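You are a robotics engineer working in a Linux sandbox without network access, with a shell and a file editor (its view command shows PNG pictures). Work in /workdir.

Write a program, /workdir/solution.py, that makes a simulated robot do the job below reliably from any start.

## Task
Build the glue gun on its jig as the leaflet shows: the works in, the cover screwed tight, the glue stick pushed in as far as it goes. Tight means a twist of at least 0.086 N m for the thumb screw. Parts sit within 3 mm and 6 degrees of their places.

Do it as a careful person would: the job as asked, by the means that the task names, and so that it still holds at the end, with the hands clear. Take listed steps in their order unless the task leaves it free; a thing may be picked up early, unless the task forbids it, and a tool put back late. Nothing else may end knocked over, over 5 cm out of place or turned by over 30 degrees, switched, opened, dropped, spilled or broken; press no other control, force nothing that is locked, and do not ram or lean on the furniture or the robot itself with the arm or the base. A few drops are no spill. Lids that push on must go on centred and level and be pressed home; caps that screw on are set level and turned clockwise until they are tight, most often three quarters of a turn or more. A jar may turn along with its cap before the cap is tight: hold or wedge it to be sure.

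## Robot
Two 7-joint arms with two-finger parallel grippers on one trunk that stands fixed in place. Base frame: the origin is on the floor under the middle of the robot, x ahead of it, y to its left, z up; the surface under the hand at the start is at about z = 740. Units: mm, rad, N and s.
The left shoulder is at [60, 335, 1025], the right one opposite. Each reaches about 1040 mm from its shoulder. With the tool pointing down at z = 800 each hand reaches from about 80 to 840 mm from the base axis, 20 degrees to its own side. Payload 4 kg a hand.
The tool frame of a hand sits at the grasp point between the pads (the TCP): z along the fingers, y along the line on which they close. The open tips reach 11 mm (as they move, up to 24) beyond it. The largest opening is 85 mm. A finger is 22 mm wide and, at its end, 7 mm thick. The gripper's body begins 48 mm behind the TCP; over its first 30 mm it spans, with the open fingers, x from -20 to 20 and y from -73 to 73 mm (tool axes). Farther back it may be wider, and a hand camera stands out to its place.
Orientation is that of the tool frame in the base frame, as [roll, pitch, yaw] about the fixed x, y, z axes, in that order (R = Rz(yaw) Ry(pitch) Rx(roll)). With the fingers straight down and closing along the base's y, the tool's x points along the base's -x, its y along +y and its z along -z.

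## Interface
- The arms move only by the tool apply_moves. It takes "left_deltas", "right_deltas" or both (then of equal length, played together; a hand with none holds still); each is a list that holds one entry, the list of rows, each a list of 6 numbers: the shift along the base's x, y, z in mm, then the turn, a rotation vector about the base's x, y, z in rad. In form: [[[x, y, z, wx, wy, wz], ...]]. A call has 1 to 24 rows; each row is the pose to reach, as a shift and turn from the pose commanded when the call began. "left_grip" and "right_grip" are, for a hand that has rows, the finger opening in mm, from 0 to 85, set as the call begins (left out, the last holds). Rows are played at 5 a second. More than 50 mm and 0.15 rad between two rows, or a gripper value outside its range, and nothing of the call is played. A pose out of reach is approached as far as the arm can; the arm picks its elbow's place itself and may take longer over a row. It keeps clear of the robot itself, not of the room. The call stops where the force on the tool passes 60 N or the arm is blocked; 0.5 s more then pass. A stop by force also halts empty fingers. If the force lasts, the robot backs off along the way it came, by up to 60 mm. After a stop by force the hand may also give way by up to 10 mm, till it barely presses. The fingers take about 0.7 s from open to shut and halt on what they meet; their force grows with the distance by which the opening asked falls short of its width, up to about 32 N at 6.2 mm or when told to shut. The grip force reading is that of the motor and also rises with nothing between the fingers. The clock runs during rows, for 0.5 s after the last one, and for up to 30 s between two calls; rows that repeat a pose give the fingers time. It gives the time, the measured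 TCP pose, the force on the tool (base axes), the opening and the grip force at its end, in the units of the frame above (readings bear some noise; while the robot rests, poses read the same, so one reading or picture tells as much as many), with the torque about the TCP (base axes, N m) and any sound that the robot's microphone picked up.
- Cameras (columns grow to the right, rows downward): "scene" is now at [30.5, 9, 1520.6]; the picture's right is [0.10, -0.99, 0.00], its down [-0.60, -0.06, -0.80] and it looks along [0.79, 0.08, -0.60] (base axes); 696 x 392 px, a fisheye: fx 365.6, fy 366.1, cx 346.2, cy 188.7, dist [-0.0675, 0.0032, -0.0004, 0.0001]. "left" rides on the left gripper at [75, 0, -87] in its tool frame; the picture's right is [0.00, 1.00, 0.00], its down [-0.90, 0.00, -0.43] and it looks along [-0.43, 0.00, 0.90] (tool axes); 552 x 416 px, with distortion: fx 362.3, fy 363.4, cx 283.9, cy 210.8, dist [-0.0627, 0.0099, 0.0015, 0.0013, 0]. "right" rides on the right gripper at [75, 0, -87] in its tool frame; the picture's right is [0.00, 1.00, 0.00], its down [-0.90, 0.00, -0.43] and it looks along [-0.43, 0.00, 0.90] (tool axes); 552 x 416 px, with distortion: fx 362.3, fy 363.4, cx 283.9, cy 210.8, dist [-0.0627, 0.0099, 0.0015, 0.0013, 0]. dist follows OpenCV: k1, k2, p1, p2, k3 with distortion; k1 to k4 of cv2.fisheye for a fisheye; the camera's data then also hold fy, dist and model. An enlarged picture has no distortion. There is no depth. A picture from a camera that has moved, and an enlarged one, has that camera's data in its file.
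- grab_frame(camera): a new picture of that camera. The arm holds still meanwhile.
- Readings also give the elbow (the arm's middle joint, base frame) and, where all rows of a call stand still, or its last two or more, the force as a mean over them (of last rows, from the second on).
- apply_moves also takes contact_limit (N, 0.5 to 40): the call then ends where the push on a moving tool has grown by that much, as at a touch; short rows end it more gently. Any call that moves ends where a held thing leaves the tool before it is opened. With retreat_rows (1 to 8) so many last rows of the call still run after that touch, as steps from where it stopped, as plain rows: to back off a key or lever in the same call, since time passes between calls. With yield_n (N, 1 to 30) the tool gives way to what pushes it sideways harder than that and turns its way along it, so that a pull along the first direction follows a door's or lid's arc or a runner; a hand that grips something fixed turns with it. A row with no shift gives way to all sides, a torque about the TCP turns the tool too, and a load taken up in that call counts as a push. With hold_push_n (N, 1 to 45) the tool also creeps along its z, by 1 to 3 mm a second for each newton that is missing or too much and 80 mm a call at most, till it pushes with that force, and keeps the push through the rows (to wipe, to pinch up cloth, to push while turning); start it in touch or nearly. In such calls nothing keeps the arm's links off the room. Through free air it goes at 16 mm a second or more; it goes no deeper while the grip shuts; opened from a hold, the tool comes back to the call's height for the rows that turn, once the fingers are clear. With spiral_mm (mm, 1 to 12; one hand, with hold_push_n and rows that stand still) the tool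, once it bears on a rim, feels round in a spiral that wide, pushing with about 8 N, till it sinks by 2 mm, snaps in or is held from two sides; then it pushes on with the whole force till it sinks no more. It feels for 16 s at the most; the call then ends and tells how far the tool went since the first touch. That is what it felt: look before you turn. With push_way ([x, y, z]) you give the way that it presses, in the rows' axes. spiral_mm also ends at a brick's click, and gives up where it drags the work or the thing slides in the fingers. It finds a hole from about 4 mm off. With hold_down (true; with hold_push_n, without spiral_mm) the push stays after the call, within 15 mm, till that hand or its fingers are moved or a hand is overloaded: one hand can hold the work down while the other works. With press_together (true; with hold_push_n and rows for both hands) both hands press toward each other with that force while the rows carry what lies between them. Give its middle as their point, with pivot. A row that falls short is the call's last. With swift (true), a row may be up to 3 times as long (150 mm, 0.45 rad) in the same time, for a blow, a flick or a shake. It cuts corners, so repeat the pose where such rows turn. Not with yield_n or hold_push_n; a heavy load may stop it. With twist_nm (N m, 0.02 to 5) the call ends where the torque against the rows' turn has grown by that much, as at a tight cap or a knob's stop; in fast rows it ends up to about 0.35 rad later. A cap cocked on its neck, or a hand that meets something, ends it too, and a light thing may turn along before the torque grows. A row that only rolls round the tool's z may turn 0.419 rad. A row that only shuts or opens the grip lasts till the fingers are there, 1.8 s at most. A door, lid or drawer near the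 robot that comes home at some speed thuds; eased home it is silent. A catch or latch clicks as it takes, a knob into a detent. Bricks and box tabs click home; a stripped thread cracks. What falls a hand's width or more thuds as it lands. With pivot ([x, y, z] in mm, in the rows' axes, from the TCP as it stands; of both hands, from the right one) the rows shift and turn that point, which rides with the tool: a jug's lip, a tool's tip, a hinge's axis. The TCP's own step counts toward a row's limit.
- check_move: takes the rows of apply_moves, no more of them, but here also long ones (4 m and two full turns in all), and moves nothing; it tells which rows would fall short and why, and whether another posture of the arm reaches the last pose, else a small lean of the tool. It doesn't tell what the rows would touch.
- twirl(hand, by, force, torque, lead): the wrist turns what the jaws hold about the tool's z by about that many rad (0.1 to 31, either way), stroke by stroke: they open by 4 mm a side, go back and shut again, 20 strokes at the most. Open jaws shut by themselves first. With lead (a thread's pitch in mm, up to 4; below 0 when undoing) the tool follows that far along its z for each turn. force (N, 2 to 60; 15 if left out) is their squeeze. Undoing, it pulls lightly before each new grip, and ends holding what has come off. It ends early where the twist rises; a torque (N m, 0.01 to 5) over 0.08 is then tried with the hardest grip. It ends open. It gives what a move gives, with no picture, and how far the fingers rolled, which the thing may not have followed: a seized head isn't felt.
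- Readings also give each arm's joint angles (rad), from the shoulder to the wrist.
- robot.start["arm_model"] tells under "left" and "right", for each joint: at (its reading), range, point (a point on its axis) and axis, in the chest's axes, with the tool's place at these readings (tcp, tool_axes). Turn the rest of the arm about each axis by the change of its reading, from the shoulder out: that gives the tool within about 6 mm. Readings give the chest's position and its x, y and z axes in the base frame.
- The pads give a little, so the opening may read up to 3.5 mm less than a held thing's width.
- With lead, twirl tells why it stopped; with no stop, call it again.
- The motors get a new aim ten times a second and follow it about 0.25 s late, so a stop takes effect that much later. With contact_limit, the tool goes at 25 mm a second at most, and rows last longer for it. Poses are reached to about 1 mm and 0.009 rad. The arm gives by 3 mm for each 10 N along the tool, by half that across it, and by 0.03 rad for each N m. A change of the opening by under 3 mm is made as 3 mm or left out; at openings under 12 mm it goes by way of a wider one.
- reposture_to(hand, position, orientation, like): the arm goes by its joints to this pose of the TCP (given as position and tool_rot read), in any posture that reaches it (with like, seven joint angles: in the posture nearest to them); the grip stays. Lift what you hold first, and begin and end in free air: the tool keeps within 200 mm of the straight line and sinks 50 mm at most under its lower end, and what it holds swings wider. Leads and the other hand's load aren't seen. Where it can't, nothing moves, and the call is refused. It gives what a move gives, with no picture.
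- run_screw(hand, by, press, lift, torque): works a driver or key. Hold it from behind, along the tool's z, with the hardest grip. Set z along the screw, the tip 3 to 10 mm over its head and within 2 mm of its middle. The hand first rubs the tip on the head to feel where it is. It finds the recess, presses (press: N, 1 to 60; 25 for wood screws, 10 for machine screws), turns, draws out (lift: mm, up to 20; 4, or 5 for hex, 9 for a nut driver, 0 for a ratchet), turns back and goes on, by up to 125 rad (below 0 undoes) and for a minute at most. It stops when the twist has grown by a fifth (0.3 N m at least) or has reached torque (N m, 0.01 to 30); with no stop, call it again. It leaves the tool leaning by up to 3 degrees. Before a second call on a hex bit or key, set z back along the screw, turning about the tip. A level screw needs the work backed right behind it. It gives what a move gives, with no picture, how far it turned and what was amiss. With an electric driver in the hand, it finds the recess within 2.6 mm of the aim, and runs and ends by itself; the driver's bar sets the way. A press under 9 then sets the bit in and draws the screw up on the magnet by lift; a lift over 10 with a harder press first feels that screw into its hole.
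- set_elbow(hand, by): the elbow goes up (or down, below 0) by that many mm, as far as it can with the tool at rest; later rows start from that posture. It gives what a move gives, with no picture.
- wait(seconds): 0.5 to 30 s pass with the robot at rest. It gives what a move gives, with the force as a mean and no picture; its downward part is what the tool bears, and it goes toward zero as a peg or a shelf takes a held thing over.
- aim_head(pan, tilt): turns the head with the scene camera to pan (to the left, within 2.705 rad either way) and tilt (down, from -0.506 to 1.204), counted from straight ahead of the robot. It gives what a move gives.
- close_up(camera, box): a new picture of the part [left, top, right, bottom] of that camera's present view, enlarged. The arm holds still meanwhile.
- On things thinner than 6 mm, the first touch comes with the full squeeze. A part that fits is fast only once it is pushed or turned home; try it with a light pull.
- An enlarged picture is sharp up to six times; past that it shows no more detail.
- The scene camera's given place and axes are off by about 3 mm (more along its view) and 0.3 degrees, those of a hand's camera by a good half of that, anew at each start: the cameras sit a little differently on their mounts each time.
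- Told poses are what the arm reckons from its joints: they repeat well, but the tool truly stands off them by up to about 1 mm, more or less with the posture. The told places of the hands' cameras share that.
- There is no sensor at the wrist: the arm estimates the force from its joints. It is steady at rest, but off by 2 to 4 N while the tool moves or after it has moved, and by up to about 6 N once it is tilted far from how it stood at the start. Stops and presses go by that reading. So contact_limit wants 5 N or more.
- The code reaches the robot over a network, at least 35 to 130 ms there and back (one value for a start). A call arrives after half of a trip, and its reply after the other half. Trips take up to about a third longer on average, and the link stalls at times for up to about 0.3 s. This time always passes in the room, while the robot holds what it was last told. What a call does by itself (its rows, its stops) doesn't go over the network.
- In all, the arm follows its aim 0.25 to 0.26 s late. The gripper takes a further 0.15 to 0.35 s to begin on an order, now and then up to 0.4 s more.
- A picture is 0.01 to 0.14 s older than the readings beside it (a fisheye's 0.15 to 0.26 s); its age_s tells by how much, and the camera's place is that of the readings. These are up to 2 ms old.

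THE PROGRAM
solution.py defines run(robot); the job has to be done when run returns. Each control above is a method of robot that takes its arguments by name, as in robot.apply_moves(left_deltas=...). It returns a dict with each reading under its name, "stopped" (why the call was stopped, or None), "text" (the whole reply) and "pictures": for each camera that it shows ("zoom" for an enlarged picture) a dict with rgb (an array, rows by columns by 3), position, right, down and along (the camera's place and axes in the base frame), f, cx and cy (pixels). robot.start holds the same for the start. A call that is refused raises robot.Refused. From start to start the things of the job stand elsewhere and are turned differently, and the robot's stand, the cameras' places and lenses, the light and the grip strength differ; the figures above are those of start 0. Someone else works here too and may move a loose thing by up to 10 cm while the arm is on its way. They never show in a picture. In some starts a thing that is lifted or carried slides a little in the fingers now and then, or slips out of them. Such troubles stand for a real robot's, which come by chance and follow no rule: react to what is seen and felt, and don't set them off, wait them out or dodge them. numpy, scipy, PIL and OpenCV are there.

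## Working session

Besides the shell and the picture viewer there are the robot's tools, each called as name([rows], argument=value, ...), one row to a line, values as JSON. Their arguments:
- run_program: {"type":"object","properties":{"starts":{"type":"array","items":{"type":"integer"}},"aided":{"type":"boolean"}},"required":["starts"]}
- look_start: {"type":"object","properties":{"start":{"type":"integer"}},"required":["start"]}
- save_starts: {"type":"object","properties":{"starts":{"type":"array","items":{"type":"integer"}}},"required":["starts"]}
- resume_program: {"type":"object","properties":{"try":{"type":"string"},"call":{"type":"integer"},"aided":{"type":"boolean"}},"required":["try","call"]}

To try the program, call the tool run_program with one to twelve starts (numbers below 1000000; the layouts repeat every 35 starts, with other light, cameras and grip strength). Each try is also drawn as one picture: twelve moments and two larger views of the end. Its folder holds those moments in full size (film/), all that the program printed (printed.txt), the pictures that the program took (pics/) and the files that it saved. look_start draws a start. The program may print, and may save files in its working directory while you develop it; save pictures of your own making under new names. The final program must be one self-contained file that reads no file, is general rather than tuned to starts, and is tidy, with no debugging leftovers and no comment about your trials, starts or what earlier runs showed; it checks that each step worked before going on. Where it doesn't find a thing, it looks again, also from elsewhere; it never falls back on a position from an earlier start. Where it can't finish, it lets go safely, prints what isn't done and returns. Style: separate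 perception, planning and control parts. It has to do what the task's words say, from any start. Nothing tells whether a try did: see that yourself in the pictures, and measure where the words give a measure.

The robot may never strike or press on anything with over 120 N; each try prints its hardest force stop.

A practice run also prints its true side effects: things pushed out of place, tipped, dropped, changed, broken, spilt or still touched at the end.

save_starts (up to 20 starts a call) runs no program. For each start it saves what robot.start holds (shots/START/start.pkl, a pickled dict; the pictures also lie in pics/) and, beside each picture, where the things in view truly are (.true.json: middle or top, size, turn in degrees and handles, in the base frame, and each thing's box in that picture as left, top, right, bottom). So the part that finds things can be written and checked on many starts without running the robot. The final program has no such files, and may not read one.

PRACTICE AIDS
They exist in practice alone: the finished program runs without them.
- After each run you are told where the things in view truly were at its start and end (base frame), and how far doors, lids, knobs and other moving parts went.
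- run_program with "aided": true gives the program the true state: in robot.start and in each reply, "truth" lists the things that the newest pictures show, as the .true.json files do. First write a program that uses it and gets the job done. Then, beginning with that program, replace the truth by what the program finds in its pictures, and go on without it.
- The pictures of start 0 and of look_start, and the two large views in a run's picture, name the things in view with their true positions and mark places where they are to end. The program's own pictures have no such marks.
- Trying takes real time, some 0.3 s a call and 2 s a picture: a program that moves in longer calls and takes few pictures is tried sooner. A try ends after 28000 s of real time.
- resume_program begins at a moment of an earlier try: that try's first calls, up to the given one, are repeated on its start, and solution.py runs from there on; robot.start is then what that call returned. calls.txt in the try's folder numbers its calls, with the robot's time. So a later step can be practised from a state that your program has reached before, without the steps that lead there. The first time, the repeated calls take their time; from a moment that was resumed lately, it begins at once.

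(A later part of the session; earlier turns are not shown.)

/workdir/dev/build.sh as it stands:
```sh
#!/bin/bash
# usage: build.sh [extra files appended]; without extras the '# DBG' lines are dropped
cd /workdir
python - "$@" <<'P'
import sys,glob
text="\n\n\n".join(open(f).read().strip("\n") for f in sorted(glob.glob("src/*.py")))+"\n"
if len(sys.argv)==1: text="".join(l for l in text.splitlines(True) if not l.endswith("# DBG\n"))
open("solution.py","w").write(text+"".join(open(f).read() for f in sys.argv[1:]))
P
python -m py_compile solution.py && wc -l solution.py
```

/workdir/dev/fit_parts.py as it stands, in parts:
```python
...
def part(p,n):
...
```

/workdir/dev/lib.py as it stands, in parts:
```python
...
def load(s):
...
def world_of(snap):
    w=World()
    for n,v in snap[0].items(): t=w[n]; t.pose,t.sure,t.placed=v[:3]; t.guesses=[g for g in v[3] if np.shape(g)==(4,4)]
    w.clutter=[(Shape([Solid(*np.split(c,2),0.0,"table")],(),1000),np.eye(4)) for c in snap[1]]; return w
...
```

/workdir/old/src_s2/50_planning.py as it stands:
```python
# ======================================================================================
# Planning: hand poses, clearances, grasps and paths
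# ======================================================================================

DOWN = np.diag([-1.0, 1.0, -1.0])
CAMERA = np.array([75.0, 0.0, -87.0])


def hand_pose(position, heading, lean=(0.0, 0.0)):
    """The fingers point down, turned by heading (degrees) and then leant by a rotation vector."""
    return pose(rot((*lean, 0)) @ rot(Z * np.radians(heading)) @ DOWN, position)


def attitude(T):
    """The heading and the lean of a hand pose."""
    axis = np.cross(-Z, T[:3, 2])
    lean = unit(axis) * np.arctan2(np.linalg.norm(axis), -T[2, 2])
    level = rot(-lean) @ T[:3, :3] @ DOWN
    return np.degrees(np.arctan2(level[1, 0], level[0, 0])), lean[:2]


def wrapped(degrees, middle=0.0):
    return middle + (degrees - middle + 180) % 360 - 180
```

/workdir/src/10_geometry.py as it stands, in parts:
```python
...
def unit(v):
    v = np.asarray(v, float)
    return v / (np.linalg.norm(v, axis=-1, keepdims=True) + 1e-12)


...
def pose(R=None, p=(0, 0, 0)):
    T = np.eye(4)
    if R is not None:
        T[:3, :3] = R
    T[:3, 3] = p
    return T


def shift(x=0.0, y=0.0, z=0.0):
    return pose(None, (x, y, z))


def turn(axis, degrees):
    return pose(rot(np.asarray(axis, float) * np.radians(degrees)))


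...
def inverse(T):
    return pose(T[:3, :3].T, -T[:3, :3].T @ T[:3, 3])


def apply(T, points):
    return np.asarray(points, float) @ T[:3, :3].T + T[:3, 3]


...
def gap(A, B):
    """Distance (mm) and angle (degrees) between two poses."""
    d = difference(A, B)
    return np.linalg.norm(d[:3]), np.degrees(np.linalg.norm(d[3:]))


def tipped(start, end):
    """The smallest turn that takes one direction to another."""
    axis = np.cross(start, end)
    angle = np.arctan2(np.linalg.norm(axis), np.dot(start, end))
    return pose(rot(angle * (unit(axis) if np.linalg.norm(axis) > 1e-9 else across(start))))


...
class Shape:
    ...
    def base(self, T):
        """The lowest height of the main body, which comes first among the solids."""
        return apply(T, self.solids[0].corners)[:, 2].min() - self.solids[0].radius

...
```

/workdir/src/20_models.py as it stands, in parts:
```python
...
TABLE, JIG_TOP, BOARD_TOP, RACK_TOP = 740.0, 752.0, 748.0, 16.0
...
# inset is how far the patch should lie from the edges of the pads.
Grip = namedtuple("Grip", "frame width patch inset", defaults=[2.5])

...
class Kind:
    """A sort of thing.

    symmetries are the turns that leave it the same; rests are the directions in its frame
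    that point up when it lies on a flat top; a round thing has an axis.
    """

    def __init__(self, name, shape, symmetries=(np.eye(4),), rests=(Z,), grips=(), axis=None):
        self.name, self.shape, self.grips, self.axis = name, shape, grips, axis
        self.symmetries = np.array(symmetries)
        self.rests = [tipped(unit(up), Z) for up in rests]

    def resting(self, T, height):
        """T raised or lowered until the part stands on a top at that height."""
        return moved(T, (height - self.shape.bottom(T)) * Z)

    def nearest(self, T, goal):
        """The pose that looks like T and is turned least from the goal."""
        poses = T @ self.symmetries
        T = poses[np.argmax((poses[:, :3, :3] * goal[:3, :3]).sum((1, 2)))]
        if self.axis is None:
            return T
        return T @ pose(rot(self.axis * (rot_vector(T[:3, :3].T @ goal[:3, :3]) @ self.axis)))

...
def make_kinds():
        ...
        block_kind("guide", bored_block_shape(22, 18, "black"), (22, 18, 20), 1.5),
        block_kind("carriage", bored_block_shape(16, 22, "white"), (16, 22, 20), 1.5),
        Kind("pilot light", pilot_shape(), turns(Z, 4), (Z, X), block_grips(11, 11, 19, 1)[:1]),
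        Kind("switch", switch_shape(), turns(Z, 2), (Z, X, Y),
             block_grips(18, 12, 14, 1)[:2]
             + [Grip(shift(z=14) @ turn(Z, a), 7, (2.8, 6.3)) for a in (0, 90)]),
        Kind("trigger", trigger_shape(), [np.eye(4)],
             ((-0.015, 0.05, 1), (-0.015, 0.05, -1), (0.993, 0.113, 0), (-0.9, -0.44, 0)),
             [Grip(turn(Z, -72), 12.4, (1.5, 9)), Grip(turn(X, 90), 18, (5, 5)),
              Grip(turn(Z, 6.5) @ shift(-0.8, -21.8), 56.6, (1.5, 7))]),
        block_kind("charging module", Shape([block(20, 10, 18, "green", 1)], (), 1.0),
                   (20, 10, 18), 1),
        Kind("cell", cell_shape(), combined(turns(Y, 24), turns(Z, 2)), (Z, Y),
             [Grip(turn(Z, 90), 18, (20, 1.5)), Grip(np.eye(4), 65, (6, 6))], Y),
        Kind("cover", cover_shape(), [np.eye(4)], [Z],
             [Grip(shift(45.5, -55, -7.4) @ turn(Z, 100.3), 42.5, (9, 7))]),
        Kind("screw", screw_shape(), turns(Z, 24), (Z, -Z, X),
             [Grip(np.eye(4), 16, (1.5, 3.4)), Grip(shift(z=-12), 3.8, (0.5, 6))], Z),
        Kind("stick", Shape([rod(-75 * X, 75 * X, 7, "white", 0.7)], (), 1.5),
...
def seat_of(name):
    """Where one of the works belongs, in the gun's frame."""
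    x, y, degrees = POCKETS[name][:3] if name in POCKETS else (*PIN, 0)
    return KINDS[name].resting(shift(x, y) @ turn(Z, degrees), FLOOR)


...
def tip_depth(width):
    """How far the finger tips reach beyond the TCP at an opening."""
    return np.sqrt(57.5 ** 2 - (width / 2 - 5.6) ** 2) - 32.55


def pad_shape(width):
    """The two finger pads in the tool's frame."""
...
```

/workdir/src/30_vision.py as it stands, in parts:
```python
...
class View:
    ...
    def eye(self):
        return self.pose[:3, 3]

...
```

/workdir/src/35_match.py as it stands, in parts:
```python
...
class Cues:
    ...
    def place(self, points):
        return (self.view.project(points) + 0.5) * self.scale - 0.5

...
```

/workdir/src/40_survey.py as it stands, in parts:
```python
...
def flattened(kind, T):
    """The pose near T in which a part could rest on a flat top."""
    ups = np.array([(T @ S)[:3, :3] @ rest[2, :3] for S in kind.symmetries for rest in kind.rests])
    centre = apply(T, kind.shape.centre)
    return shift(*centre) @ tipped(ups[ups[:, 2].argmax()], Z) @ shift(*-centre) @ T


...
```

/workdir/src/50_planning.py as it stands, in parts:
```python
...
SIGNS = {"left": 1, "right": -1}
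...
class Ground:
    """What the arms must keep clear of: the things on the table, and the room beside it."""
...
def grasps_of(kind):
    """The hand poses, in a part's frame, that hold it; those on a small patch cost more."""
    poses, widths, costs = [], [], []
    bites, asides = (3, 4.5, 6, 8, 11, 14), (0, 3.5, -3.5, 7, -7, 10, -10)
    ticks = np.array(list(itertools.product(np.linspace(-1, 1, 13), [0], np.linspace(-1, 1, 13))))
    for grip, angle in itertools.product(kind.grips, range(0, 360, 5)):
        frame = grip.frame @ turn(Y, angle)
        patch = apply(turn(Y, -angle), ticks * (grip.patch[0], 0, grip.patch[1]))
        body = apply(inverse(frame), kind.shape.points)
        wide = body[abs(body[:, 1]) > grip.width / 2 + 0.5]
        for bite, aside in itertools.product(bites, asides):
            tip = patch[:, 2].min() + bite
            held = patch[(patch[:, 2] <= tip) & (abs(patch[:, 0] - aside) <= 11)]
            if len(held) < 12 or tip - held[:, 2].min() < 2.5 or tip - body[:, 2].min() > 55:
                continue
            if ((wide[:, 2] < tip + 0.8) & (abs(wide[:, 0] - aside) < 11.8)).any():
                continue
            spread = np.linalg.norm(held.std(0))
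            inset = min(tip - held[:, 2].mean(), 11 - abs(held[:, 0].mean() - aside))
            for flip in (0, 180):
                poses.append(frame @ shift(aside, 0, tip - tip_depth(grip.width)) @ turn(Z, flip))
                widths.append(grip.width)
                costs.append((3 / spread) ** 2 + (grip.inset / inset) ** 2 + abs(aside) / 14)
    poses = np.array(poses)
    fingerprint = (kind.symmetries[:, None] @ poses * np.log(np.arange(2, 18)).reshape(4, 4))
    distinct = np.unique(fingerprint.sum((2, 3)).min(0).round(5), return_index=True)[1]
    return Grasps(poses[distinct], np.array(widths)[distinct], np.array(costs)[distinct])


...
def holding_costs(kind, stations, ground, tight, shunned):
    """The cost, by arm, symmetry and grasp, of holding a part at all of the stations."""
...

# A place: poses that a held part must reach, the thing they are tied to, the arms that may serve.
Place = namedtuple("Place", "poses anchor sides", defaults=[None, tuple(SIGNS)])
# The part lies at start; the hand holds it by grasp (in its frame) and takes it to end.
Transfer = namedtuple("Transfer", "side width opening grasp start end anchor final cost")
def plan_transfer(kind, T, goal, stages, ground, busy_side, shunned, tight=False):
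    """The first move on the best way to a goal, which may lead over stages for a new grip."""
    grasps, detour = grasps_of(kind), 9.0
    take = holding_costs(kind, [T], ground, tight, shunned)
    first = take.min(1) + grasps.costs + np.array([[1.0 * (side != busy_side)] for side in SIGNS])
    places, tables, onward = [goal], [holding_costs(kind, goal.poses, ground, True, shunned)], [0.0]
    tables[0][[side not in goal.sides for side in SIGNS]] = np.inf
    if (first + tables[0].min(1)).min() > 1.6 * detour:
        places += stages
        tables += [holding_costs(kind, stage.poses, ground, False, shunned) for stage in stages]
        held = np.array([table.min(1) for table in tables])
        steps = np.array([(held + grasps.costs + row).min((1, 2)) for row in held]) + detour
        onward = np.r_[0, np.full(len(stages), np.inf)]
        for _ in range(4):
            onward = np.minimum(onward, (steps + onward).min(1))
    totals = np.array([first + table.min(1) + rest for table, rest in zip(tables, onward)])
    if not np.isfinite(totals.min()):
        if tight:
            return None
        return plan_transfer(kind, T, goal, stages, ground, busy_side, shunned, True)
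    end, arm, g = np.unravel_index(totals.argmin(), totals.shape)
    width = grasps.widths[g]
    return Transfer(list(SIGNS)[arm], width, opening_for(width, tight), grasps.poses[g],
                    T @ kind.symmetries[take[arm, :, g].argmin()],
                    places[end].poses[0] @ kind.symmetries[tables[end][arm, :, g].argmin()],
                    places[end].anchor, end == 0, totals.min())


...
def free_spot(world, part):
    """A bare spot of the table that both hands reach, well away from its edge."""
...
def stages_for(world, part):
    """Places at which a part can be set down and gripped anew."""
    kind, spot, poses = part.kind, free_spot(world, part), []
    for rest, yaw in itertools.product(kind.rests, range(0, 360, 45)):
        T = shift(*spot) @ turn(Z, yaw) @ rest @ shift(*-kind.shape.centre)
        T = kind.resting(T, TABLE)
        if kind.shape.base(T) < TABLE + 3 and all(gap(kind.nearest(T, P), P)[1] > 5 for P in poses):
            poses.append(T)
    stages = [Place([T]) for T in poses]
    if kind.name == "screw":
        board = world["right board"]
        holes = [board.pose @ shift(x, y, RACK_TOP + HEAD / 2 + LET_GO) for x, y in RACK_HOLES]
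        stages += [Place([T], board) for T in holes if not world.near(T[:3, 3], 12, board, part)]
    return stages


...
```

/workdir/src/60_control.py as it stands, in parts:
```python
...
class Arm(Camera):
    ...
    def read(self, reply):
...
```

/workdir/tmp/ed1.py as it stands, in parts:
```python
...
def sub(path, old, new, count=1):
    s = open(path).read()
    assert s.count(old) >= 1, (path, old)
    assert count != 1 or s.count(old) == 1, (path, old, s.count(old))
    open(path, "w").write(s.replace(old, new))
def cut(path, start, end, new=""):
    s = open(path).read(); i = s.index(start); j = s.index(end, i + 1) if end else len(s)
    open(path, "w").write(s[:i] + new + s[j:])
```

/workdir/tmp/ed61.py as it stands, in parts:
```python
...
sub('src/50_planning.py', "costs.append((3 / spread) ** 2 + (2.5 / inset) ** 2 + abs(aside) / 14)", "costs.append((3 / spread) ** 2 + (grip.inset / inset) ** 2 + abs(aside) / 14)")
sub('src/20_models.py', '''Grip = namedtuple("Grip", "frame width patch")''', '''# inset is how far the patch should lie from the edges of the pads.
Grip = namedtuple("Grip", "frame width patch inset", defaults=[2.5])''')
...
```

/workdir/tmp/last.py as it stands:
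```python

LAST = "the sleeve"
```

```bash
cd /workdir && sed -n 1,150p src/50_planning.py; sed -n 1,60p dev/lib.py
```

```text
# ======================================================================================
# Planning: postures, clearances, grasps, transfers and routes
# ======================================================================================

DOWN = np.diag([-1.0, 1.0, -1.0])
CAMERA = np.array([75.0, 0.0, -87.0])
SIGNS = {"left": 1, "right": -1}
SHOULDER = np.array([60.0, 330.0, 1025.0])
UPPER_ARM, FOREARM, WRIST, LONGEST = 420.8, 314.4, 309.5, 722.0
CRUISE, ELBOW_ROOM, CROSSING = 812.0, 700.0, 310.0


def hand_pose(position, heading, lean=(0.0, 0.0)):
    """The fingers point down, turned by heading (degrees) and then leant by a rotation vector."""
    return pose(rot((*lean, 0)) @ rot(Z * np.radians(heading)) @ DOWN, position)


def attitude(T):
    """The heading and the lean of a hand pose."""
    lean = rot_vector(tipped(-Z, T[:3, 2])[:3, :3])
    level = rot(-lean) @ T[:3, :3] @ DOWN
    return np.degrees(np.arctan2(level[1, 0], level[0, 0])), lean[:2]


def arm_line(side, poses):
    """The vectors from the shoulder to the wrist."""
    return poses[..., :3, 3] - WRIST * poses[..., :3, 2] - SHOULDER * (1, SIGNS[side], 1)


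def elbow_circle(line):
    """The middle and the radius of the circle on which the elbow may lie, from the shoulder."""
    stretch = np.linalg.norm(line, axis=-1, keepdims=True)
    along = (UPPER_ARM ** 2 - FOREARM ** 2 + stretch ** 2) / (2 * stretch)
    return along * unit(line), np.sqrt(np.maximum(UPPER_ARM ** 2 - along ** 2, 1))


def posture(side, poses):
    """The arm's stretch and the wrist's roll, bend and twist (degrees) at hand poses."""
    line = arm_line(side, poses)
    ahead, (middle, radius) = unit(line), elbow_circle(line)
    up = unit(Z - ahead * ahead[..., 2:])
    swivel = np.radians(25)
    aside = np.cos(swivel) * up + np.sin(swivel) * SIGNS[side] * np.cross(up, ahead)
    forearm = unit(line - middle - radius * aside)
    x, y, z = np.einsum("...ij,...i->j...", poses[..., :3, :3], forearm)
    hinges = unit(np.cross(aside, ahead)) * unit(np.cross(forearm, poses[..., :3, 2]))
    angles = np.arctan2(y, x), np.arccos(z.clip(-1, 1)), np.arccos(hinges.sum(-1).clip(-1, 1))
    return np.linalg.norm(line, axis=-1), *np.degrees(angles)


def sprawl(side, poses):
    """How far to its own side of the robot's middle the elbow or the wrist may get."""
    line = arm_line(side, poses) * (1, SIGNS[side], 1)
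    middle, radius = elbow_circle(line)
    elbow = middle[..., 1] + radius[..., 0] * np.sqrt(1 - unit(line)[..., 1] ** 2)
    return SHOULDER[1] + np.maximum(elbow, line[..., 1])


def skin(boxes, spacing, length):
    """Points on the front of boxes and on the foremost length of their sides."""
    points = []
    for xs, ys, zs in boxes:
        zs = max(zs[0], zs[1] - length), zs[1]
        ticks = [np.linspace(a, b, int(np.ceil((b - a) / spacing)) + 1) for a, b in (xs, ys, zs)]
        x, y, z = np.meshgrid(*ticks)
        outer = np.isin(x, xs) | (z == zs[1]) | (np.isin(y, ys) & (z == zs[0]))
        points.append(np.c_[x[outer], y[outer], z[outer]])
    return np.vstack(points)


@lru_cache(maxsize=None)
def hand_skin(width, opening):
    """Points on the finger tips, and on the rest of the hand."""
    boxes = finger_boxes(width, opening)
    return (np.vstack([skin(boxes[:2], 2.8, 14), skin(boxes[2:6], 4.0, 8)]),
            np.vstack([skin(boxes[6:], 14, 14), skin(BODY_BOXES[:3], 24, 48),
                       skin(BODY_BOXES[3:], 55, 110)]))


class Ground:
    """What the arms must keep clear of: the things on the table, and the room beside it."""

    def __init__(self, world, *left_out):
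        leaflet, self.middle = world["leaflet"].pose, world.middle
        self.sheet = None if leaflet is None else leaflet @ turn(Y, LEAFLET_LEAN) @ shift(-4)
        self.reliefs = [Relief(world.bodies(*left_out), margin) for margin in (0.3, 1.5, 4.0, 8.0)]

    def strain(self, side, poses):
        """What it costs the arm to hold the hand poses: infinite beyond its range."""
        stretch, roll, bend, twist = posture(side, poses)
        aside = sprawl(side, poses) - SIGNS[side] * self.middle[1]
        over, cost = SIGNS[side] * (self.middle[1] - poses[..., 1, 3]), 0.0
        for value, easy, limit in ((stretch, 690, LONGEST), (-stretch, -380, -280),
                                   (abs(roll), 135, 163), (bend, 95, 108), (-bend, -40, -25),
                                   (twist, 85, 115), (aside, ELBOW_ROOM - 40, ELBOW_ROOM),
                                   (over, CROSSING - 70, CROSSING)):
            share = np.maximum(value - easy, 0) / (limit - easy)
            cost = cost + np.where(share > 1, np.inf, 3 * share ** 2)
        return cost

    def leeway(self, points, half_width=np.inf):
        """How far the last axis of points stays in front of the leaflet, or beside its edge."""
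        if self.sheet is None:
            return np.full(points.shape[:-2], np.inf)
        ahead, aside = np.moveaxis((self.sheet[:3, 3] - points) @ self.sheet[:3, :2], -1, 0)
        return np.maximum(ahead, abs(aside) - half_width).min(-1)

    def headroom(self, points):
        """How far the last axis of points stays above the height for travel."""
        return (points[..., 2] - np.maximum(CRUISE, self.reliefs[-1].under(points) + 8)).min(-1)

    def cramp(self, poses, width, opening):
        """What it costs that the hand comes near things: infinite where it would touch them."""
        cost = np.zeros(len(poses))
        for outline, prices in zip(hand_skin(width, opening),
                                   ((np.inf, 5.0, 0.8, 0.2), (np.inf, np.inf, 6.0, 2.0))):
            for first in range(0, len(poses), 1000):
                points = apply_all(poses[first:first + 1000], outline)
                cells, part = Relief.cells(points), cost[first:first + 1000]
                for relief, price in zip(self.reliefs, prices):
                    part[(points[..., 2] < relief.heights.take(cells)).any(1)] += price
                leeway = self.leeway(points, 216)
                part += np.where(leeway < 6, np.inf, np.interp(leeway, (6, 22), (4, 0)))
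        return cost


def backed(poses, distance):
    """Hand poses drawn back as steeply as can be without moving across the pads."""
    pads = poses[..., :3, 1]
    result = poses.copy()
    result[..., :3, 3] += distance * unit(Z - pads * pads[..., 2:])
    return result


Grasps = namedtuple("Grasps", "poses widths costs")


@lru_cache(maxsize=None)
def grasps_of(kind):
    """The hand poses, in a part's frame, that hold it; those on a small patch cost more."""
    poses, widths, costs = [], [], []
    bites, asides = (3, 4.5, 6, 8, 11, 14), (0, 3.5, -3.5, 7, -7, 10, -10)
    ticks = np.array(list(itertools.product(np.linspace(-1, 1, 13), [0], np.linspace(-1, 1, 13))))
    for grip, angle in itertools.product(kind.grips, range(0, 360, 5)):
        frame = grip.frame @ turn(Y, angle)
        patch = apply(turn(Y, -angle), ticks * (grip.patch[0], 0, grip.patch[1]))
        body = apply(inverse(frame), kind.shape.points)
        wide = body[abs(body[:, 1]) > grip.width / 2 + 0.5]
        for bite, aside in itertools.product(bites, asides):
            tip = patch[:, 2].min() + bite
import glob,pickle,sys,time,os
for _f in sorted(glob.glob('/workdir/src/*.py')): exec(compile(open(_f).read(),_f,'exec'))
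sys.path.insert(0,"/workdir/dev"); import vz
np.set_printoptions(precision=3,suppress=True,linewidth=160)
def toolpose(p): return pose(Rotation.from_euler('xyz',p['rpy']).as_matrix(),p['tcp'])
def rgb(view): return (np.clip(view.light,0,1)**(1/2.2)*255).astype(np.uint8)
def drawv(view,items,scale=1,others=()):
    im=cv2.resize(rgb(view),None,fx=scale,fy=scale,interpolation=cv2.INTER_CUBIC)
    for shape,T in items:
        t=Trace(view,shape,T,others)
        for u,o in zip((view.project(t.points)+.5)*scale-.5,t.outline): cv2.circle(im,(int(u[0]*16),int(u[1]*16)),12,(255,0,255) if o else (0,255,255),-1,cv2.LINE_AA,4)
    return im
TN = {"sleeve": "red stick sleeve", "carriage": "white feed carriage", "guide": "black stick guide", "heater": "heater", "pilot light": "pilot light module", "switch": "power switch",
      "trigger": "glue gun trigger", "cell": "battery cell", "screw": "thumb screw", "stick": "long glue stick", "charging module": "charging module", "housing": "glue gun housing", "cover": "glue gun cover"}
def mkview(r,gain=1):
    P=r['pose']; v=View(dict(right=P[:3,0],down=P[:3,1],along=P[:3,2],position=P[:3,3],f=r['focal'],cx=r['middle'][0],cy=r['middle'][1],rgb=cv2.imdecode(r['png'],1)),np.eye(4),gain)
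    if r['cam']!='scene' and r['tag']!='cal': v.blockers=[(finger_shape(round(r['width'])),r['hand'],.5)]
    v.tag,v.cam,v.centre=r['tag'],r['cam'],r.get('centre'); return v
def datafiles(): return {int(f.split('_start')[1].split('/')[0]):f for f in sorted(glob.glob('/workdir/runs/*/data.pkl'))}
def load(s):
    d=pickle.load(open(datafiles()[s],'rb'))
    if s==19:
        from_=pickle.load(open('/workdir/data/fix19.pkl','rb'))
        for r in d['views']:
            if r['cam']=='left' and r['tag']!='cal': r['pose']=r['hand']@from_@inverse(r['hand'])@r['pose']
    g={}; w=mkview(d['views'][0]); g['scene']=white_balance(w,np.array([400,0,740.]),(50,300))
    for cam in SIGNS: g[cam]=np.array(TABLE_TONE)/np.median(mkview([r for r in d['views'] if r['cam']==cam and r['tag']=='cal'][1]).light[20:200,230:320].reshape(-1,3),0)
    return [mkview(r,g[r['cam']]) for r in d['views']],d['truth']
def d6(A, B): return difference(A, B) * [1, 1, 1, 57.3, 57.3, 57.3]
def records(run):
    f=open('/workdir/runs/%s/rec.pkl'%run,'rb')
    while True:
        try: yield pickle.load(f)
        except (EOFError,pickle.UnpicklingError): return
def world_of(snap):
    w=World()
    for n,v in snap[0].items(): t=w[n]; t.pose,t.sure,t.placed=v[:3]; t.guesses=[g for g in v[3] if np.shape(g)==(4,4)]
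    w.clutter=[(Shape([Solid(*np.split(c,2),0.0,"table")],(),1000),np.eye(4)) for c in snap[1]]; return w
def views_in(r):
    out=[]
    for d in r['views']:
        P=d['pose']; v=View(dict(right=P[:3,0],down=P[:3,1],along=P[:3,2],position=P[:3,3],f=d['focal'],cx=d['middle'][0],cy=d['middle'][1],rgb=cv2.imdecode(d['jpg'],1)),np.eye(4),d['gain'])
        v.hand=d['hand']
        if v.hand: v.blockers=[(finger_shape(round(v.hand[1])),v.hand[0],.5)]
        out.append(v)
    return out
import json
def picview(run,n,gain=1):
    d=json.load(open('/workdir/runs/%s/pics/%03d_zoom.json'%(run,n))); d['rgb']=cv2.imread('/workdir/runs/%s/pics/%03d_zoom.png'%(run,n))[...,::-1]
    return View(d,np.eye(4),gain)
def wide_of(run):
    n=int(sorted(glob.glob('/workdir/runs/%s/pics/*_scene.png'%run))[1].split('/')[-1][:3])
    g=white_balance(picview(run,n+1),np.array([400,0,740.]),(50,300)); return picview(run,n+2,g)
```

```bash
cd /workdir && grep -h -E "measure trigger ok" runs/0[45]*/log.txt | grep -oE "up \([^)]*\)" | awk '{printf "%.0f %.0f %.0f\n", substr($2,2)*2, $3*2, $4*2}' | sed 's/-0/0/g' | sort | uniq -c | sort -rn | head; for r in 055_start105 054_start80 052_start156; do echo == $r; grep -E "measure trigger|plan trigger" runs/$r/log.txt | cut -c1-140 | head -5; done; cat dev/resume.sh; grep -n "RESUME\|LAST\|RETRY\|experiment" dev/dbg.py
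```

```text
    475 0 0 2
     18 2 0 0
      7 0 1 2
== 055_start105
 572 c282   measure trigger ok (0.62 0.89 False) at [534.4 192.4 747.2] moved [ 2.8 -1.1 -0.9] up (-0.02 0.05 1.00) (n40 n41)
 572 c282  plan trigger (left 12.40 final 5.84 12 10) 1.6s
 607 c299   measure trigger ok (0.64 0.62 False) at [686.4 -28.8 764.4] moved [-1.  -0.3 -0.9] up (-0.01 0.05 1.00) (n43 n44)
 917 c451   measure trigger ok (0.64 0.76 False) at [688.9 -15.4 764.5] moved [ 1.  13.5  0.1] up (-0.01 0.05 1.00) (n78 n79)
 917 c451  plan trigger (right 12.40 final 18.75 32 30) 8.4s
== 054_start80
 355 c193   measure trigger ok (0.70 0.77 False) at [594.5 191.4 755. ] moved [ 0.2 -0.1 -0.9] up (-0.01 0.05 1.00) (n30 n31)
 355 c193  plan trigger (left 12.40 final 3.97 22 20) 1.4s
 388 c209   measure trigger ok (0.66 0.89 False) at [687.7  20.6 764.7] moved [-0.   0.2 -0.8] up (-0.02 0.05 1.00) (n33 n34)
 598 c295   measure trigger ok (0.70 0.91 False) at [688.   20.4 764.6] moved [-0.  -0.1 -0.1] up (-0.02 0.05 1.00) (n61 n62)
1625 c760   measure trigger ok (0.40 1.05 False) at [687.3  25.3 764.1] moved [-0.5  2.6 -0.5] up (-0.01 0.05 1.00) (n113 n114)
== 052_start156
 485 c221   measure trigger ok (0.64 0.66 False) at [592.4  88.7 755.1] moved [-0.2 -1.  -1.1] up (0.05 0.10 0.99) (n33 n34)
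 485 c221  plan trigger (right 12.40 final 3.79 6 0) 2.3s
 512 c232   measure trigger ok (0.67 0.72 False) at [591.9  88.8 755.9] moved [-0.5  0.2  0.8] up (0.05 0.10 0.99) (n35 n36)
 512 c232  plan trigger (right 12.40 final 4.09 24 20) 0.4s
 548 c249   measure trigger ok (0.55 0.87 True) at [687.1 -78.5 764.5] moved [-0.5  0.4 -1.8] up (-0.02 0.05 1.00) (n38 n39)
#!/bin/bash
# usage: resume.sh run call [extra files]
cd /workdir; python -c "
import sys,zlib,base64
print('RESUME = pickle.loads(zlib.decompress(base64.b64decode(%r)))' % base64.b64encode(zlib.compress(open('runs/$1/state$2.pkl','rb').read())))" > tmp/resume.py
shift; shift; dev/build.sh dev/dbg.py tmp/resume.py "$@"
7:LOG = open("log.txt", "w"); REC = open("rec.pkl", "wb"); CLOCK = [0.0, 0]; PICS = []; JOB = []; T0 = time.time(); RESUME = None; LAST = None
142:        if not RETRY: raise r
144:RETRY = True
149:    for name, step in steps[names.index(RESUME["name"]) + 1 if RESUME else 0:names.index(LAST) + 1 if LAST else None]:
156:    if not RESUME: return Job(robot)
157:    job = Job.__new__(Job); b = job.bench = Bench.__new__(Bench); b.robot, b.world = robot, World(); CLOCK[:] = RESUME["clock"]
158:    b.arms = {k: revive(Arm, d, robot) for k, d in RESUME["arms"].items()}; b.arm, b.head = b.arms[RESUME["side"]], revive(Head, RESUME["head"], robot)
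159:    for n, v in RESUME["world"][0].items(): t = b.world[n]; t.pose, t.sure, t.placed, t.guesses = v
160:    b.world.clutter = [(Shape([Solid(*np.split(c, 2), 0.0, "table")], (), 1000), np.eye(4)) for c in RESUME["world"][1]]
164:    try: G.get("experiment", Job.run)(job)
```

```bash
cd /workdir && grep -n -A8 "def base\|def bottom\|^def tipped" src/10_geometry.py; grep -n -A62 "^def seatings" src/40_survey.py; cat tmp/ed1.py; ls runs/056_start124/state*
```

```text
74:def tipped(start, end):
75-    """The smallest turn that takes one direction to another."""
76-    axis = np.cross(start, end)
77-    angle = np.arctan2(np.linalg.norm(axis), np.dot(start, end))
78-    return pose(rot(angle * (unit(axis) if np.linalg.norm(axis) > 1e-9 else across(start))))
79-
80-
81-def across(axis):
82-    return unit(np.cross(axis, X if abs(axis[0]) < 0.9 else Y))
--
228:    def bottom(self, T):
229-        return (apply(T, self.corners)[:, 2] - self.radii).min()
230-
231:    def base(self, T):
232-        """The lowest height of the main body, which comes first among the solids."""
233-        return apply(T, self.solids[0].corners)[:, 2].min() - self.solids[0].radius
234-
235-    def hides(self, points, eye, margin=0.0, owner=None):
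236-        hidden = np.zeros(len(points), bool)
237-        rays = unit(points - eye)
238-        for k, s in enumerate(self.solids):
239-            offset = s.centre - eye
243:def seatings(world, part):
244-    """The poses near a part's last one in which the gun holds it: on a pin, in a hole or a bore."""
245-    poses = []
246-    if part.name == "trigger":
247-        poses = [seat_of("trigger") @ turn(Z, angle) @ part.kind.rests[0]
248-                 for angle in range(-28, 29, 4)]
249-    elif part.name == "stick" and world["cover"].placed:
250-        poses = [stick_at(tip, droop) for tip in np.arange(STICK_HOME, REAR_WALL, 7)
251-                 for droop in ((0, 2.2, 4.4, 6.6) if tip > 30 else (0,))]
252-    elif part.kind.name == "screw" and world["cover"].placed:
253-        poses = [screw_at(boss, rise) for boss in BOSSES for rise in (0, 1.5, 3, THREAD, 7, 9.5)]
254-    poses = [world["housing"].pose @ T for T in poses]
255-    return [T for T in poses
256-            if np.linalg.norm(apply(T, part.shape.centre) - part.centre) < 12 + part.shape.reach]
257-
258-
259-def measure_part(world, part, views):
260-    """The pose of a part that lies near its last one, however it is turned; None if it is gone.
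261-
262-    Of the poses that explain the pictures about equally well, a seated one, a flat one and the
263-    one in which the part was left are preferred; one that leans on nothing is unlikely.
264-    Glossy and colourless parts take on the colours around them, so less is asked of their own.
265-    """
266-    kind, shape, spot, large = part.kind, part.shape, part.centre, part.shape.reach > 60
267-    around, others = world.near(spot, 70, part), world.blockers(part, spot)
268-    known = [(t.shape, t.pose) for t in around if t.placed or t.name in FIXTURES]
269-    span, bottom, results = 13 + shape.reach / 5, shape.bottom(part.pose), []
270-    relief = Relief([(t.shape, t.pose) for t in around], 1.5)
271-
272-    def note(T, odds, seated=False):
273-        share, length = evidence(shape, T, views, others)
274-        distance, angle = gap(kind.nearest(T, part.pose), part.pose)
275-        expected = seated or part.sure and distance < 4 and angle < 25
276-        if part.name in BORED and length > 0:
277-            odds *= bore_odds(shape, T, views, others)
278-        results.append(((length + 10) * odds * (1 + 0.2 * expected), share, expected, T))
279-
280-    def ranked():
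281-        return sorted(results, key=lambda result: -result[0])
282-
283-    def consider(T, flat, reaches=FAR_REACHES if shape.reach > 25 else NEAR_REACHES):
284-        lean = 1e-3 if flat else 0.15
285-        T = fit(shape, T, views, (3, 3, 3, lean, lean, 0.15), reaches, others, 0.4)
286-        note(T, 1.12 if flat else 1.0 if np.ptp(relief.under(apply(T, shape.points))) > 2 else 0.8)
287-
288-    for seat in seatings(world, part):
289-        T = fit(shape, seat, views, (max(0.2, shape.reach / 25 - 1), 0.2, 0.5, 0.004, 0.004, 0.04),
290-                FAR_REACHES if large else NEAR_REACHES, others, 0.4,
291-                world["housing"].pose[:3, :3])
292-        seated = part.name != "stick" or world.threaded(T)
293-        note(T, 1.25 if seated else 1.0, seated)
294-    shut_in, best = bool(results) and part.name in WORKS and world["cover"].placed, part.pose
295-    for leaning in (False, True):
296-        cell = np.clip(shape.reach / 24, 0.8, 1.6) * (1.5 if leaning else 1)
297-        cues = [Cues(view, spot, cell, known) for view in views]
298-        if shut_in:
299-            break
300-        floors = np.arange(max(TABLE - 3, bottom - 0.8 * span), bottom + 0.8 * span, cell)
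301-        turned = leanings(best) if leaning and large else attitudes(kind, cell, leaning)
302-        found = match(kind, cues, spot, span, floors, turned, () if leaning else others)
303-        for T in [T for _, T in found] + [part.pose if leaning else flattened(kind, part.pose)]:
304-            consider(T, not leaning)
305-        for T in ranked()[0][-1] @ CUBE_TURNS if part.name in BORED else ():
import re
def sub(path, old, new, count=1):
    s = open(path).read()
    assert s.count(old) >= 1, (path, old)
    assert count != 1 or s.count(old) == 1, (path, old, s.count(old))
    open(path, "w").write(s.replace(old, new))
def cut(path, start, end, new=""):
    s = open(path).read(); i = s.index(start); j = s.index(end, i + 1) if end else len(s)
    open(path, "w").write(s[:i] + new + s[j:])
runs/056_start124/state1021.pkl
runs/056_start124/state1034.pkl
runs/056_start124/state131.pkl
runs/056_start124/state181.pkl
runs/056_start124/state212.pkl
runs/056_start124/state233.pkl
runs/056_start124/state272.pkl
runs/056_start124/state50.pkl
runs/056_start124/state528.pkl
runs/056_start124/state552.pkl
runs/056_start124/state583.pkl
runs/056_start124/state656.pkl
runs/056_start124/state778.pkl
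runs/056_start124/state878.pkl
runs/056_start124/state90.pkl
runs/056_start124/state986.pkl
```

```bash
cd /workdir && cp -r src old/src_056 && cat > tmp/e1.py <<'E'
exec(open('tmp/ed1.py').read())
m='src/20_models.py'
sub(m,'''    that point up when it lies on a flat top; a round thing has an axis.
    """

    def __init__(self, name, shape, symmetries=(np.eye(4),), rests=(Z,), grips=(), axis=None):
''','''    that point up when it lies on a flat top; with one of the topples up, it can be let go to
    tip into the nearest rest; a round thing has an axis.
    """

    def __init__(self, name, shape, symmetries=(np.eye(4),), rests=(Z,), grips=(), axis=None,
                 topples=()):
''')
sub(m,'''        self.rests = [tipped(unit(up), Z) for up in rests]
''','''        self.rests = [tipped(unit(up), Z) for up in rests]
        self.topples = [tipped(unit(up), Z) for up in topples]
''')
sub(m,'''56.6, (1.5, 7))]),
''','''56.6, (1.5, 7), 4.0)],
             topples=((0.57, 0.065, 0.82), (-0.57, -0.065, 0.82), (0.933, 0.106, -0.342))),
''')
p='src/50_planning.py'
sub(p,'''# A place: poses that a held part must reach, the thing they are tied to, the arms that may serve.
Place = namedtuple("Place", "poses anchor sides", defaults=[None, tuple(SIGNS)])
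''','''# A place: poses that a held part must reach, the thing they are tied to, the arms that may serve,
# and the poses into which the part tips once it is let go, if it does.
Place = namedtuple("Place", "poses anchor sides settled", defaults=[None, tuple(SIGNS), ()])
''')
sub(p,'''        steps = np.array([(held + grasps.costs + row).min((1, 2)) for row in held]) + detour
''','''        again = [holding_costs(kind, place.settled, ground, False, shunned).min(1)
                 if place.settled else row for place, row in zip(places, held)]
        steps = np.array([(held + grasps.costs + row).min((1, 2)) for row in again]) + detour
''')
cut(p,'''    kind, spot, poses = part.kind, free_spot(world, part), []
    for rest, yaw''','''    if kind.name == "screw":
        board''','''    kind, spot, yaws, poses = part.kind, free_spot(world, part), range(0, 360, 45), []

    def on_spot(rest, yaw):
        return kind.resting(shift(*spot) @ turn(Z, yaw) @ rest @ shift(*-kind.shape.centre), TABLE)

    for T in itertools.starmap(on_spot, itertools.product(kind.rests, yaws)):
        if kind.shape.base(T) < TABLE + 3 and all(gap(kind.nearest(T, P), P)[1] > 5 for P in poses):
            poses.append(T)
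    stages = [Place([T]) for T in poses]
    stages += [Place([T], settled=[kind.resting(flattened(kind, T), TABLE)])
               for T in itertools.starmap(on_spot, itertools.product(kind.topples, yaws))]
''')
E
python tmp/e1.py && grep -n -A10 "^def flattened" src/*.py && cat > dev/q40.py <<'E'
exec(open('/workdir/dev/lib.py').read())
st=pickle.load(open('runs/056_start124/state272.pkl','rb')); w=world_of(st['world']); part=w['trigger']; kind=part.kind
def show(T):
    part.pose=T
    for k in range(5):
        t0=time.time(); goal=Place([w['housing'].pose@seat_of('trigger')],w['housing'])
        t=plan_transfer(kind,part.pose,goal,stages_for(w,part),Ground(w,part),'left',{s:[] for s in SIGNS})
        if t is None: print('NONE'); return
        tilt=lambda P: np.degrees(np.arccos(-(P@t.grasp)[2,2]))
        low=lambda P: apply(P@t.grasp,pad_shape(t.width).corners)[:,2].min()-740
        line_=apply(inverse(t.grasp),np.array([[0,0,-7.],[0,0,7]])); line_[:,2]=tip_depth(t.width)-line_[:,2]
        print(' ',t.side,t.width,t.final,'cost %.1f tilt %.0f %.0f low %.1f %.1f'%(t.cost,tilt(t.start),tilt(t.end),low(t.start),low(t.end)),'up',t.end[2,:3],'line',line_[:,[0,2]].round(1).ravel(),'%.1fs'%(time.time()-t0))
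        if t.final: return
        part.pose=kind.resting(flattened(kind,t.end),TABLE)
T0=part.pose.copy(); print('as found'); show(T0)
for i in (1,2,3):
  for yaw in (10,100,200):
    print('rest',i,yaw); show(kind.resting(shift(480,200)@turn(Z,yaw)@kind.rests[i]@shift(*-kind.shape.centre),TABLE))
E
OMP_NUM_THREADS=1 python dev/q40.py
```

```text
src/40_survey.py:236:def flattened(kind, T):
src/40_survey.py-237-    """The pose near T in which a part could rest on a flat top."""
src/40_survey.py-238-    ups = np.array([(T @ S)[:3, :3] @ rest[2, :3] for S in kind.symmetries for rest in kind.rests])
src/40_survey.py-239-    centre = apply(T, kind.shape.centre)
src/40_survey.py-240-    return shift(*centre) @ tipped(ups[ups[:, 2].argmax()], Z) @ shift(*-centre) @ T
src/40_survey.py-241-
src/40_survey.py-242-
src/40_survey.py-243-def seatings(world, part):
src/40_survey.py-244-    """The poses near a part's last one in which the gun holds it: on a pin, in a hole or a bore."""
src/40_survey.py-245-    poses = []
src/40_survey.py-246-    if part.name == "trigger":
as found
  right 56.6 False cost 18.2 tilt 45 10 low 3.7 6.4 up [0.57  0.065 0.819] line [ -1.5  -2.4 -11.4   7.5] 23.1s
  right 12.4 True cost 3.4 tilt 3 0 low 7.0 23.9 up [0. 0. 1.] line [ 3.5 -5.   3.5  9. ] 0.5s
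rest 1 10
  left 12.4 False cost 43.1 tilt 2 2 low 4.4 4.4 up [-0.015  0.05  -0.999] line [-0.6 11.9  0.6 -2.1] 24.4s
  left 56.6 False cost 33.9 tilt 56 15 low 7.3 3.4 up [ 0.934  0.106 -0.342] line [ -4.7   5.4 -16.2  -2.6] 21.6s
  left 56.6 False cost 17.5 tilt 0 55 low 2.7 7.6 up [0.57  0.065 0.819] line [-14.    3.8  -0.    3.8] 20.3s
  right 12.4 True cost 3.4 tilt 3 0 low 7.0 23.9 up [0. 0. 1.] line [ 3.5 -5.   3.5  9. ] 0.6s
rest 1 100
  left 12.4 False cost 43.1 tilt 2 2 low 4.4 4.4 up [-0.015  0.05  -0.999] line [-0.6 11.9  0.6 -2.1] 24.3s
  left 56.6 False cost 33.9 tilt 56 15 low 7.3 3.4 up [ 0.934  0.106 -0.342] line [ -4.7   5.4 -16.2  -2.6] 17.4s
  left 56.6 False cost 17.5 tilt 0 55 low 2.7 7.6 up [0.57  0.065 0.819] line [-14.    3.8  -0.    3.8] 22.5s
  right 12.4 True cost 3.4 tilt 3 0 low 7.0 23.9 up [0. 0. 1.] line [ 3.5 -5.   3.5  9. ] 0.6s
rest 1 200
  left 56.6 False cost 42.1 tilt 41 30 low 7.5 2.9 up [ 0.934  0.106 -0.342] line [ 3.1  4.1 12.1 -6.7] 20.9s
  left 56.6 False cost 17.5 tilt 0 55 low 2.7 7.6 up [0.57  0.065 0.819] line [-14.    3.8  -0.    3.8] 19.2s
  right 12.4 True cost 3.4 tilt 3 0 low 7.0 23.9 up [0. 0. 1.] line [ 3.5 -5.   3.5  9. ] 0.5s
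rest 2 10
  left 56.6 False cost 22.4 tilt 0 55 low 1.2 9.2 up [0.57  0.065 0.819] line [-17.    5.3  -3.    5.3] 16.4s
  right 12.4 True cost 3.4 tilt 3 0 low 7.0 23.9 up [0. 0. 1.] line [ 3.5 -5.   3.5  9. ] 0.4s
rest 2 100
  left 56.6 False cost 17.5 tilt 0 55 low 2.7 7.6 up [0.57  0.065 0.819] line [-14.    3.8  -0.    3.8] 22.0s
  right 12.4 True cost 3.4 tilt 3 0 low 7.0 23.9 up [0. 0. 1.] line [ 3.5 -5.   3.5  9. ] 0.5s
rest 2 200
  left 18.0 False cost 28.3 tilt 1 1 low 5.7 5.7 up [0.994 0.113 0.   ] line [-0.   0.6  0.   0.6] 17.2s
  left 56.6 False cost 17.5 tilt 0 55 low 2.7 7.6 up [0.57  0.065 0.819] line [-14.    3.8  -0.    3.8] 16.4s
  right 12.4 True cost 3.4 tilt 3 0 low 7.0 23.9 up [0. 0. 1.] line [ 3.5 -5.   3.5  9. ] 0.4s
rest 3 10
  left 18.0 False cost 48.1 tilt 1 1 low 5.0 5.0 up [-0.898 -0.439  0.   ] line [-0.   1.4  0.   1.4] 10.0s
  left 56.6 False cost 37.5 tilt 44 15 low 4.0 9.4 up [-0.57  -0.065  0.819] line [ 5.2 -4.8 15.9  4.2] 10.9s
  right 12.4 True cost 3.4 tilt 3 0 low 7.0 23.9 up [0. 0. 1.] line [ 3.5 -5.   3.5  9. ] 0.3s
rest 3 100
  left 18.0 False cost 48.1 tilt 1 1 low 5.0 5.0 up [-0.898 -0.439  0.   ] line [-0.   1.4  0.   1.4] 13.8s
  left 56.6 False cost 37.5 tilt 44 15 low 4.0 9.4 up [-0.57  -0.065  0.819] line [ 5.2 -4.8 15.9  4.2] 18.2s
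  right 12.4 True cost 3.4 tilt 3 0 low 7.0 23.9 up [0. 0. 1.] line [ 3.5 -5.   3.5  9. ] 0.5s
rest 3 200
  left 56.6 False cost 47.7 tilt 28 35 low 3.3 3.4 up [-0.57  -0.065  0.819] line [ -3.7  -2.4 -16.9   2.3] 20.2s
  right 12.4 True cost 3.4 tilt 3 0 low 7.0 23.9 up [0. 0. 1.] line [ 3.5 -5.   3.5  9. ] 0.4s
```

```bash
cd /workdir && sed -e "s#exec(open('/workdir/dev/lib.py').read())#exec(open('/workdir/dev/lib.py').read().replace('/workdir/src/','/workdir/old/src_056/'))#" -e 's/for i in (1,2,3)/for i in (2,)/' -e 's/(10,100,200)/(100,)/' dev/q40.py > tmp/q40old.py && OMP_NUM_THREADS=1 python tmp/q40old.py; grep -n -E "^ *(29[3-8]|31[5-9]) " runs/056_start124/calls.txt | cut -c1-200; grep -E "c(29[4-8]|31[6-9]) " runs/056_start124/trace.txt | cut -c1-220; sed -n 136,175p dev/dbg.py
```

```text
as found
  left 56.6 False cost 41.8 tilt 0 0 low 2.8 2.7 up [0.994 0.113 0.   ] line [-7.   3.8  7.   3.8] 10.0s
  right 56.6 False cost 30.6 tilt 55 36 low 3.6 3.1 up [-0.015  0.05   0.999] line [ 1.2 -8.9 -6.9  2.6] 8.0s
  right 12.4 True cost 3.4 tilt 3 0 low 7.0 23.9 up [0. 0. 1.] line [ 3.5 -5.   3.5  9. ] 0.4s
rest 2 100
  right 56.6 False cost 35.1 tilt 55 36 low 3.6 3.1 up [-0.015  0.05   0.999] line [ 1.2 -8.9 -6.9  2.6] 9.3s
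  right 12.4 True cost 3.4 tilt 3 0 low 7.0 23.9 up [0. 0. 1.] line [ 3.5 -5.   3.5  9. ] 0.5s
293:293 656.6 s apply_moves
294:294 656.6 s close_up
295:295 659.1 s apply_moves
296:296 661.1 s apply_moves
297:297 662.8 s apply_moves
298:298 664.6 s apply_moves
315:315 742.7 s apply_moves
316:316 742.7 s close_up
317:317 745.1 s apply_moves
318:318 746.3 s apply_moves
319:319 747.8 s apply_moves
def _(f, s): r = f(s); log("calibrate", s.side, r, d6(s.correction, np.eye(4)), s.gain); return r
@hook(Job, "trouble_with")
def _(f, s, action):
    r = f(s, action)
    if r:
        log("TROUBLE", "".join(traceback.format_exception(r))[-600:] if not isinstance(r, Stuck) else r)
        if not RETRY: raise r
    return r
RETRY = True
def slim(c): return {k: (dict(v, rgb=None) if k == "lens" else v) for k, v in c.__dict__.items() if k != "robot"}
@hook(Job, "steps")
def _(f, s):
    steps = list(f(s)); names = [n for n, _ in steps]
    for name, step in steps[names.index(RESUME["name"]) + 1 if RESUME else 0:names.index(LAST) + 1 if LAST else None]:
        def g(name=name, step=step):
            log("==", name); step(); b = s.bench
            pickle.dump(dict(name=name, clock=list(CLOCK), world=snap(s.world), arms={k: slim(a) for k, a in b.arms.items()}, head=slim(b.head), side=b.arm.side), open("state%d.pkl" % CLOCK[1], "wb"))
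        yield name, g
def revive(cls, d, robot): o = cls.__new__(cls); o.__dict__.update(d); o.robot = robot; return o
def make_job(robot):
    if not RESUME: return Job(robot)
    job = Job.__new__(Job); b = job.bench = Bench.__new__(Bench); b.robot, b.world = robot, World(); CLOCK[:] = RESUME["clock"]
    b.arms = {k: revive(Arm, d, robot) for k, d in RESUME["arms"].items()}; b.arm, b.head = b.arms[RESUME["side"]], revive(Head, RESUME["head"], robot)
    for n, v in RESUME["world"][0].items(): t = b.world[n]; t.pose, t.sure, t.placed, t.guesses = v
    b.world.clutter = [(Shape([Solid(*np.split(c, 2), 0.0, "table")], (), 1000), np.eye(4)) for c in RESUME["world"][1]]
    job.world, job.hands = b.world, Handler(b); return job
def run(robot):
    job = make_job(Spy(robot)); JOB.append(job)
    try: G.get("experiment", Job.run)(job)
    except Exception: print(traceback.format_exc()[-300:])
    log("== end"); print("t %d calls %d real %d cpu %d MB %d" % (*CLOCK, time.time() - T0, time.process_time(), resource.getrusage(0).ru_maxrss / 1024))
```

```bash
cd /workdir && sed -n 131,136p src/20_models.py && cat > tmp/e2.py <<'E'
exec(open('tmp/ed1.py').read())
m='src/20_models.py'
sub(m,'"frame width patch inset", defaults=[2.5])','"frame width patch inset spread", defaults=[2.5, 3.0])')
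sub(m,'(1.5, 7), 4.0)]','(1.5, 7), 4.0, 7.0)]')
sub('src/50_planning.py','''                costs.append((3 / spread) ** 2 + (grip.inset / inset) ** 2 + abs(aside) / 14)
''','''                costs.append(cost)
''')
sub('src/50_planning.py','''            for flip in (0, 180):
''','''            cost = (grip.spread / spread) ** 2 + (grip.inset / inset) ** 2 + abs(aside) / 14
            for flip in (0, 180):
''')
E
python tmp/e2.py; sed -i 's/(10,100,200)/(10,200)/' dev/q40.py; OMP_NUM_THREADS=1 python dev/q40.py
```

```text
# Two opposite faces: frame's y runs from one to the other; patch is their half size in x and z.
# inset is how far the patch should lie from the edges of the pads.
Grip = namedtuple("Grip", "frame width patch inset", defaults=[2.5])

as found
  right 56.6 False cost 23.4 tilt 45 10 low 3.7 6.4 up [0.57  0.065 0.819] line [ -1.5  -2.4 -11.4   7.5] 24.3s
  right 12.4 True cost 3.4 tilt 3 0 low 7.0 23.9 up [0. 0. 1.] line [ 3.5 -5.   3.5  9. ] 0.6s
rest 1 10
  left 12.4 False cost 51.3 tilt 2 2 low 4.4 4.4 up [-0.015  0.05  -0.999] line [-0.6 11.9  0.6 -2.1] 20.7s
  left 56.6 False cost 41.7 tilt 56 15 low 4.8 4.2 up [ 0.934  0.106 -0.342] line [ -1.7   5.4 -13.2  -2.6] 22.3s
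  left 56.6 False cost 19.7 tilt 0 55 low 2.7 4.7 up [0.57  0.065 0.819] line [-10.5   3.8   3.5   3.8] 21.4s
  right 12.4 True cost 3.4 tilt 3 0 low 7.0 23.9 up [0. 0. 1.] line [ 3.5 -5.   3.5  9. ] 0.6s
rest 1 200
  left 12.4 False cost 51.4 tilt 2 2 low 4.4 4.4 up [-0.015  0.05  -0.999] line [ 0.6 11.9 -0.6 -2.1] 20.5s
  right 56.6 False cost 42.3 tilt 16 55 low 3.1 3.8 up [ 0.934  0.106 -0.342] line [-4.5  7.8 -0.9 -5.7] 22.7s
  left 56.6 False cost 20.7 tilt 0 55 low 2.7 4.7 up [0.57  0.065 0.819] line [-10.5   3.8   3.5   3.8] 22.6s
  right 12.4 True cost 3.4 tilt 3 0 low 7.0 23.9 up [0. 0. 1.] line [ 3.5 -5.   3.5  9. ] 0.6s
rest 2 10
  left 56.6 False cost 28.7 tilt 0 55 low 1.2 9.2 up [0.57  0.065 0.819] line [-17.    5.3  -3.    5.3] 22.2s
  right 12.4 True cost 3.4 tilt 3 0 low 7.0 23.9 up [0. 0. 1.] line [ 3.5 -5.   3.5  9. ] 0.5s
rest 2 200
  left 18.0 False cost 30.5 tilt 1 1 low 5.7 5.7 up [0.994 0.113 0.   ] line [-0.   0.6  0.   0.6] 22.0s
  left 56.6 False cost 19.7 tilt 0 55 low 2.7 4.7 up [0.57  0.065 0.819] line [-10.5   3.8   3.5   3.8] 22.1s
  right 12.4 True cost 3.4 tilt 3 0 low 7.0 23.9 up [0. 0. 1.] line [ 3.5 -5.   3.5  9. ] 0.5s
rest 3 10
  left 18.0 False cost 66.7 tilt 1 1 low 5.0 5.0 up [-0.898 -0.439  0.   ] line [-0.   1.4  0.   1.4] 21.7s
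  left 56.6 False cost 56.1 tilt 28 35 low 3.3 3.4 up [-0.57  -0.065  0.819] line [ 3.7 -2.4 16.9  2.3] 15.1s
  right 12.4 True cost 3.4 tilt 3 0 low 7.0 23.9 up [0. 0. 1.] line [ 3.5 -5.   3.5  9. ] 0.3s
rest 3 200
  left 56.6 False cost 58.2 tilt 28 35 low 3.3 3.4 up [-0.57  -0.065  0.819] line [ -3.7  -2.4 -16.9   2.3] 13.2s
  right 12.4 True cost 3.4 tilt 3 0 low 7.0 23.9 up [0. 0. 1.] line [ 3.5 -5.   3.5  9. ] 0.4s
```

```bash
cd /workdir && cat > tmp/e3.py <<'E'
exec(open('tmp/ed1.py').read())
m='src/20_models.py'
sub(m,'Grip(turn(X, 90), 18, (5, 5)),','Grip(turn(X, 90), 18, (5, 5), 4.0),')
sub(m,'''# inset is how far the patch should lie from the edges of the pads.
''','''# What the pads cover of it should lie inset from their edges, and be spread widely enough.
''')
E
python tmp/e3.py; echo 'LAST = "the trigger"' > tmp/last.py; dev/resume.sh 056_start124 272 tmp/last.py
```

```text
2793 solution.py
```

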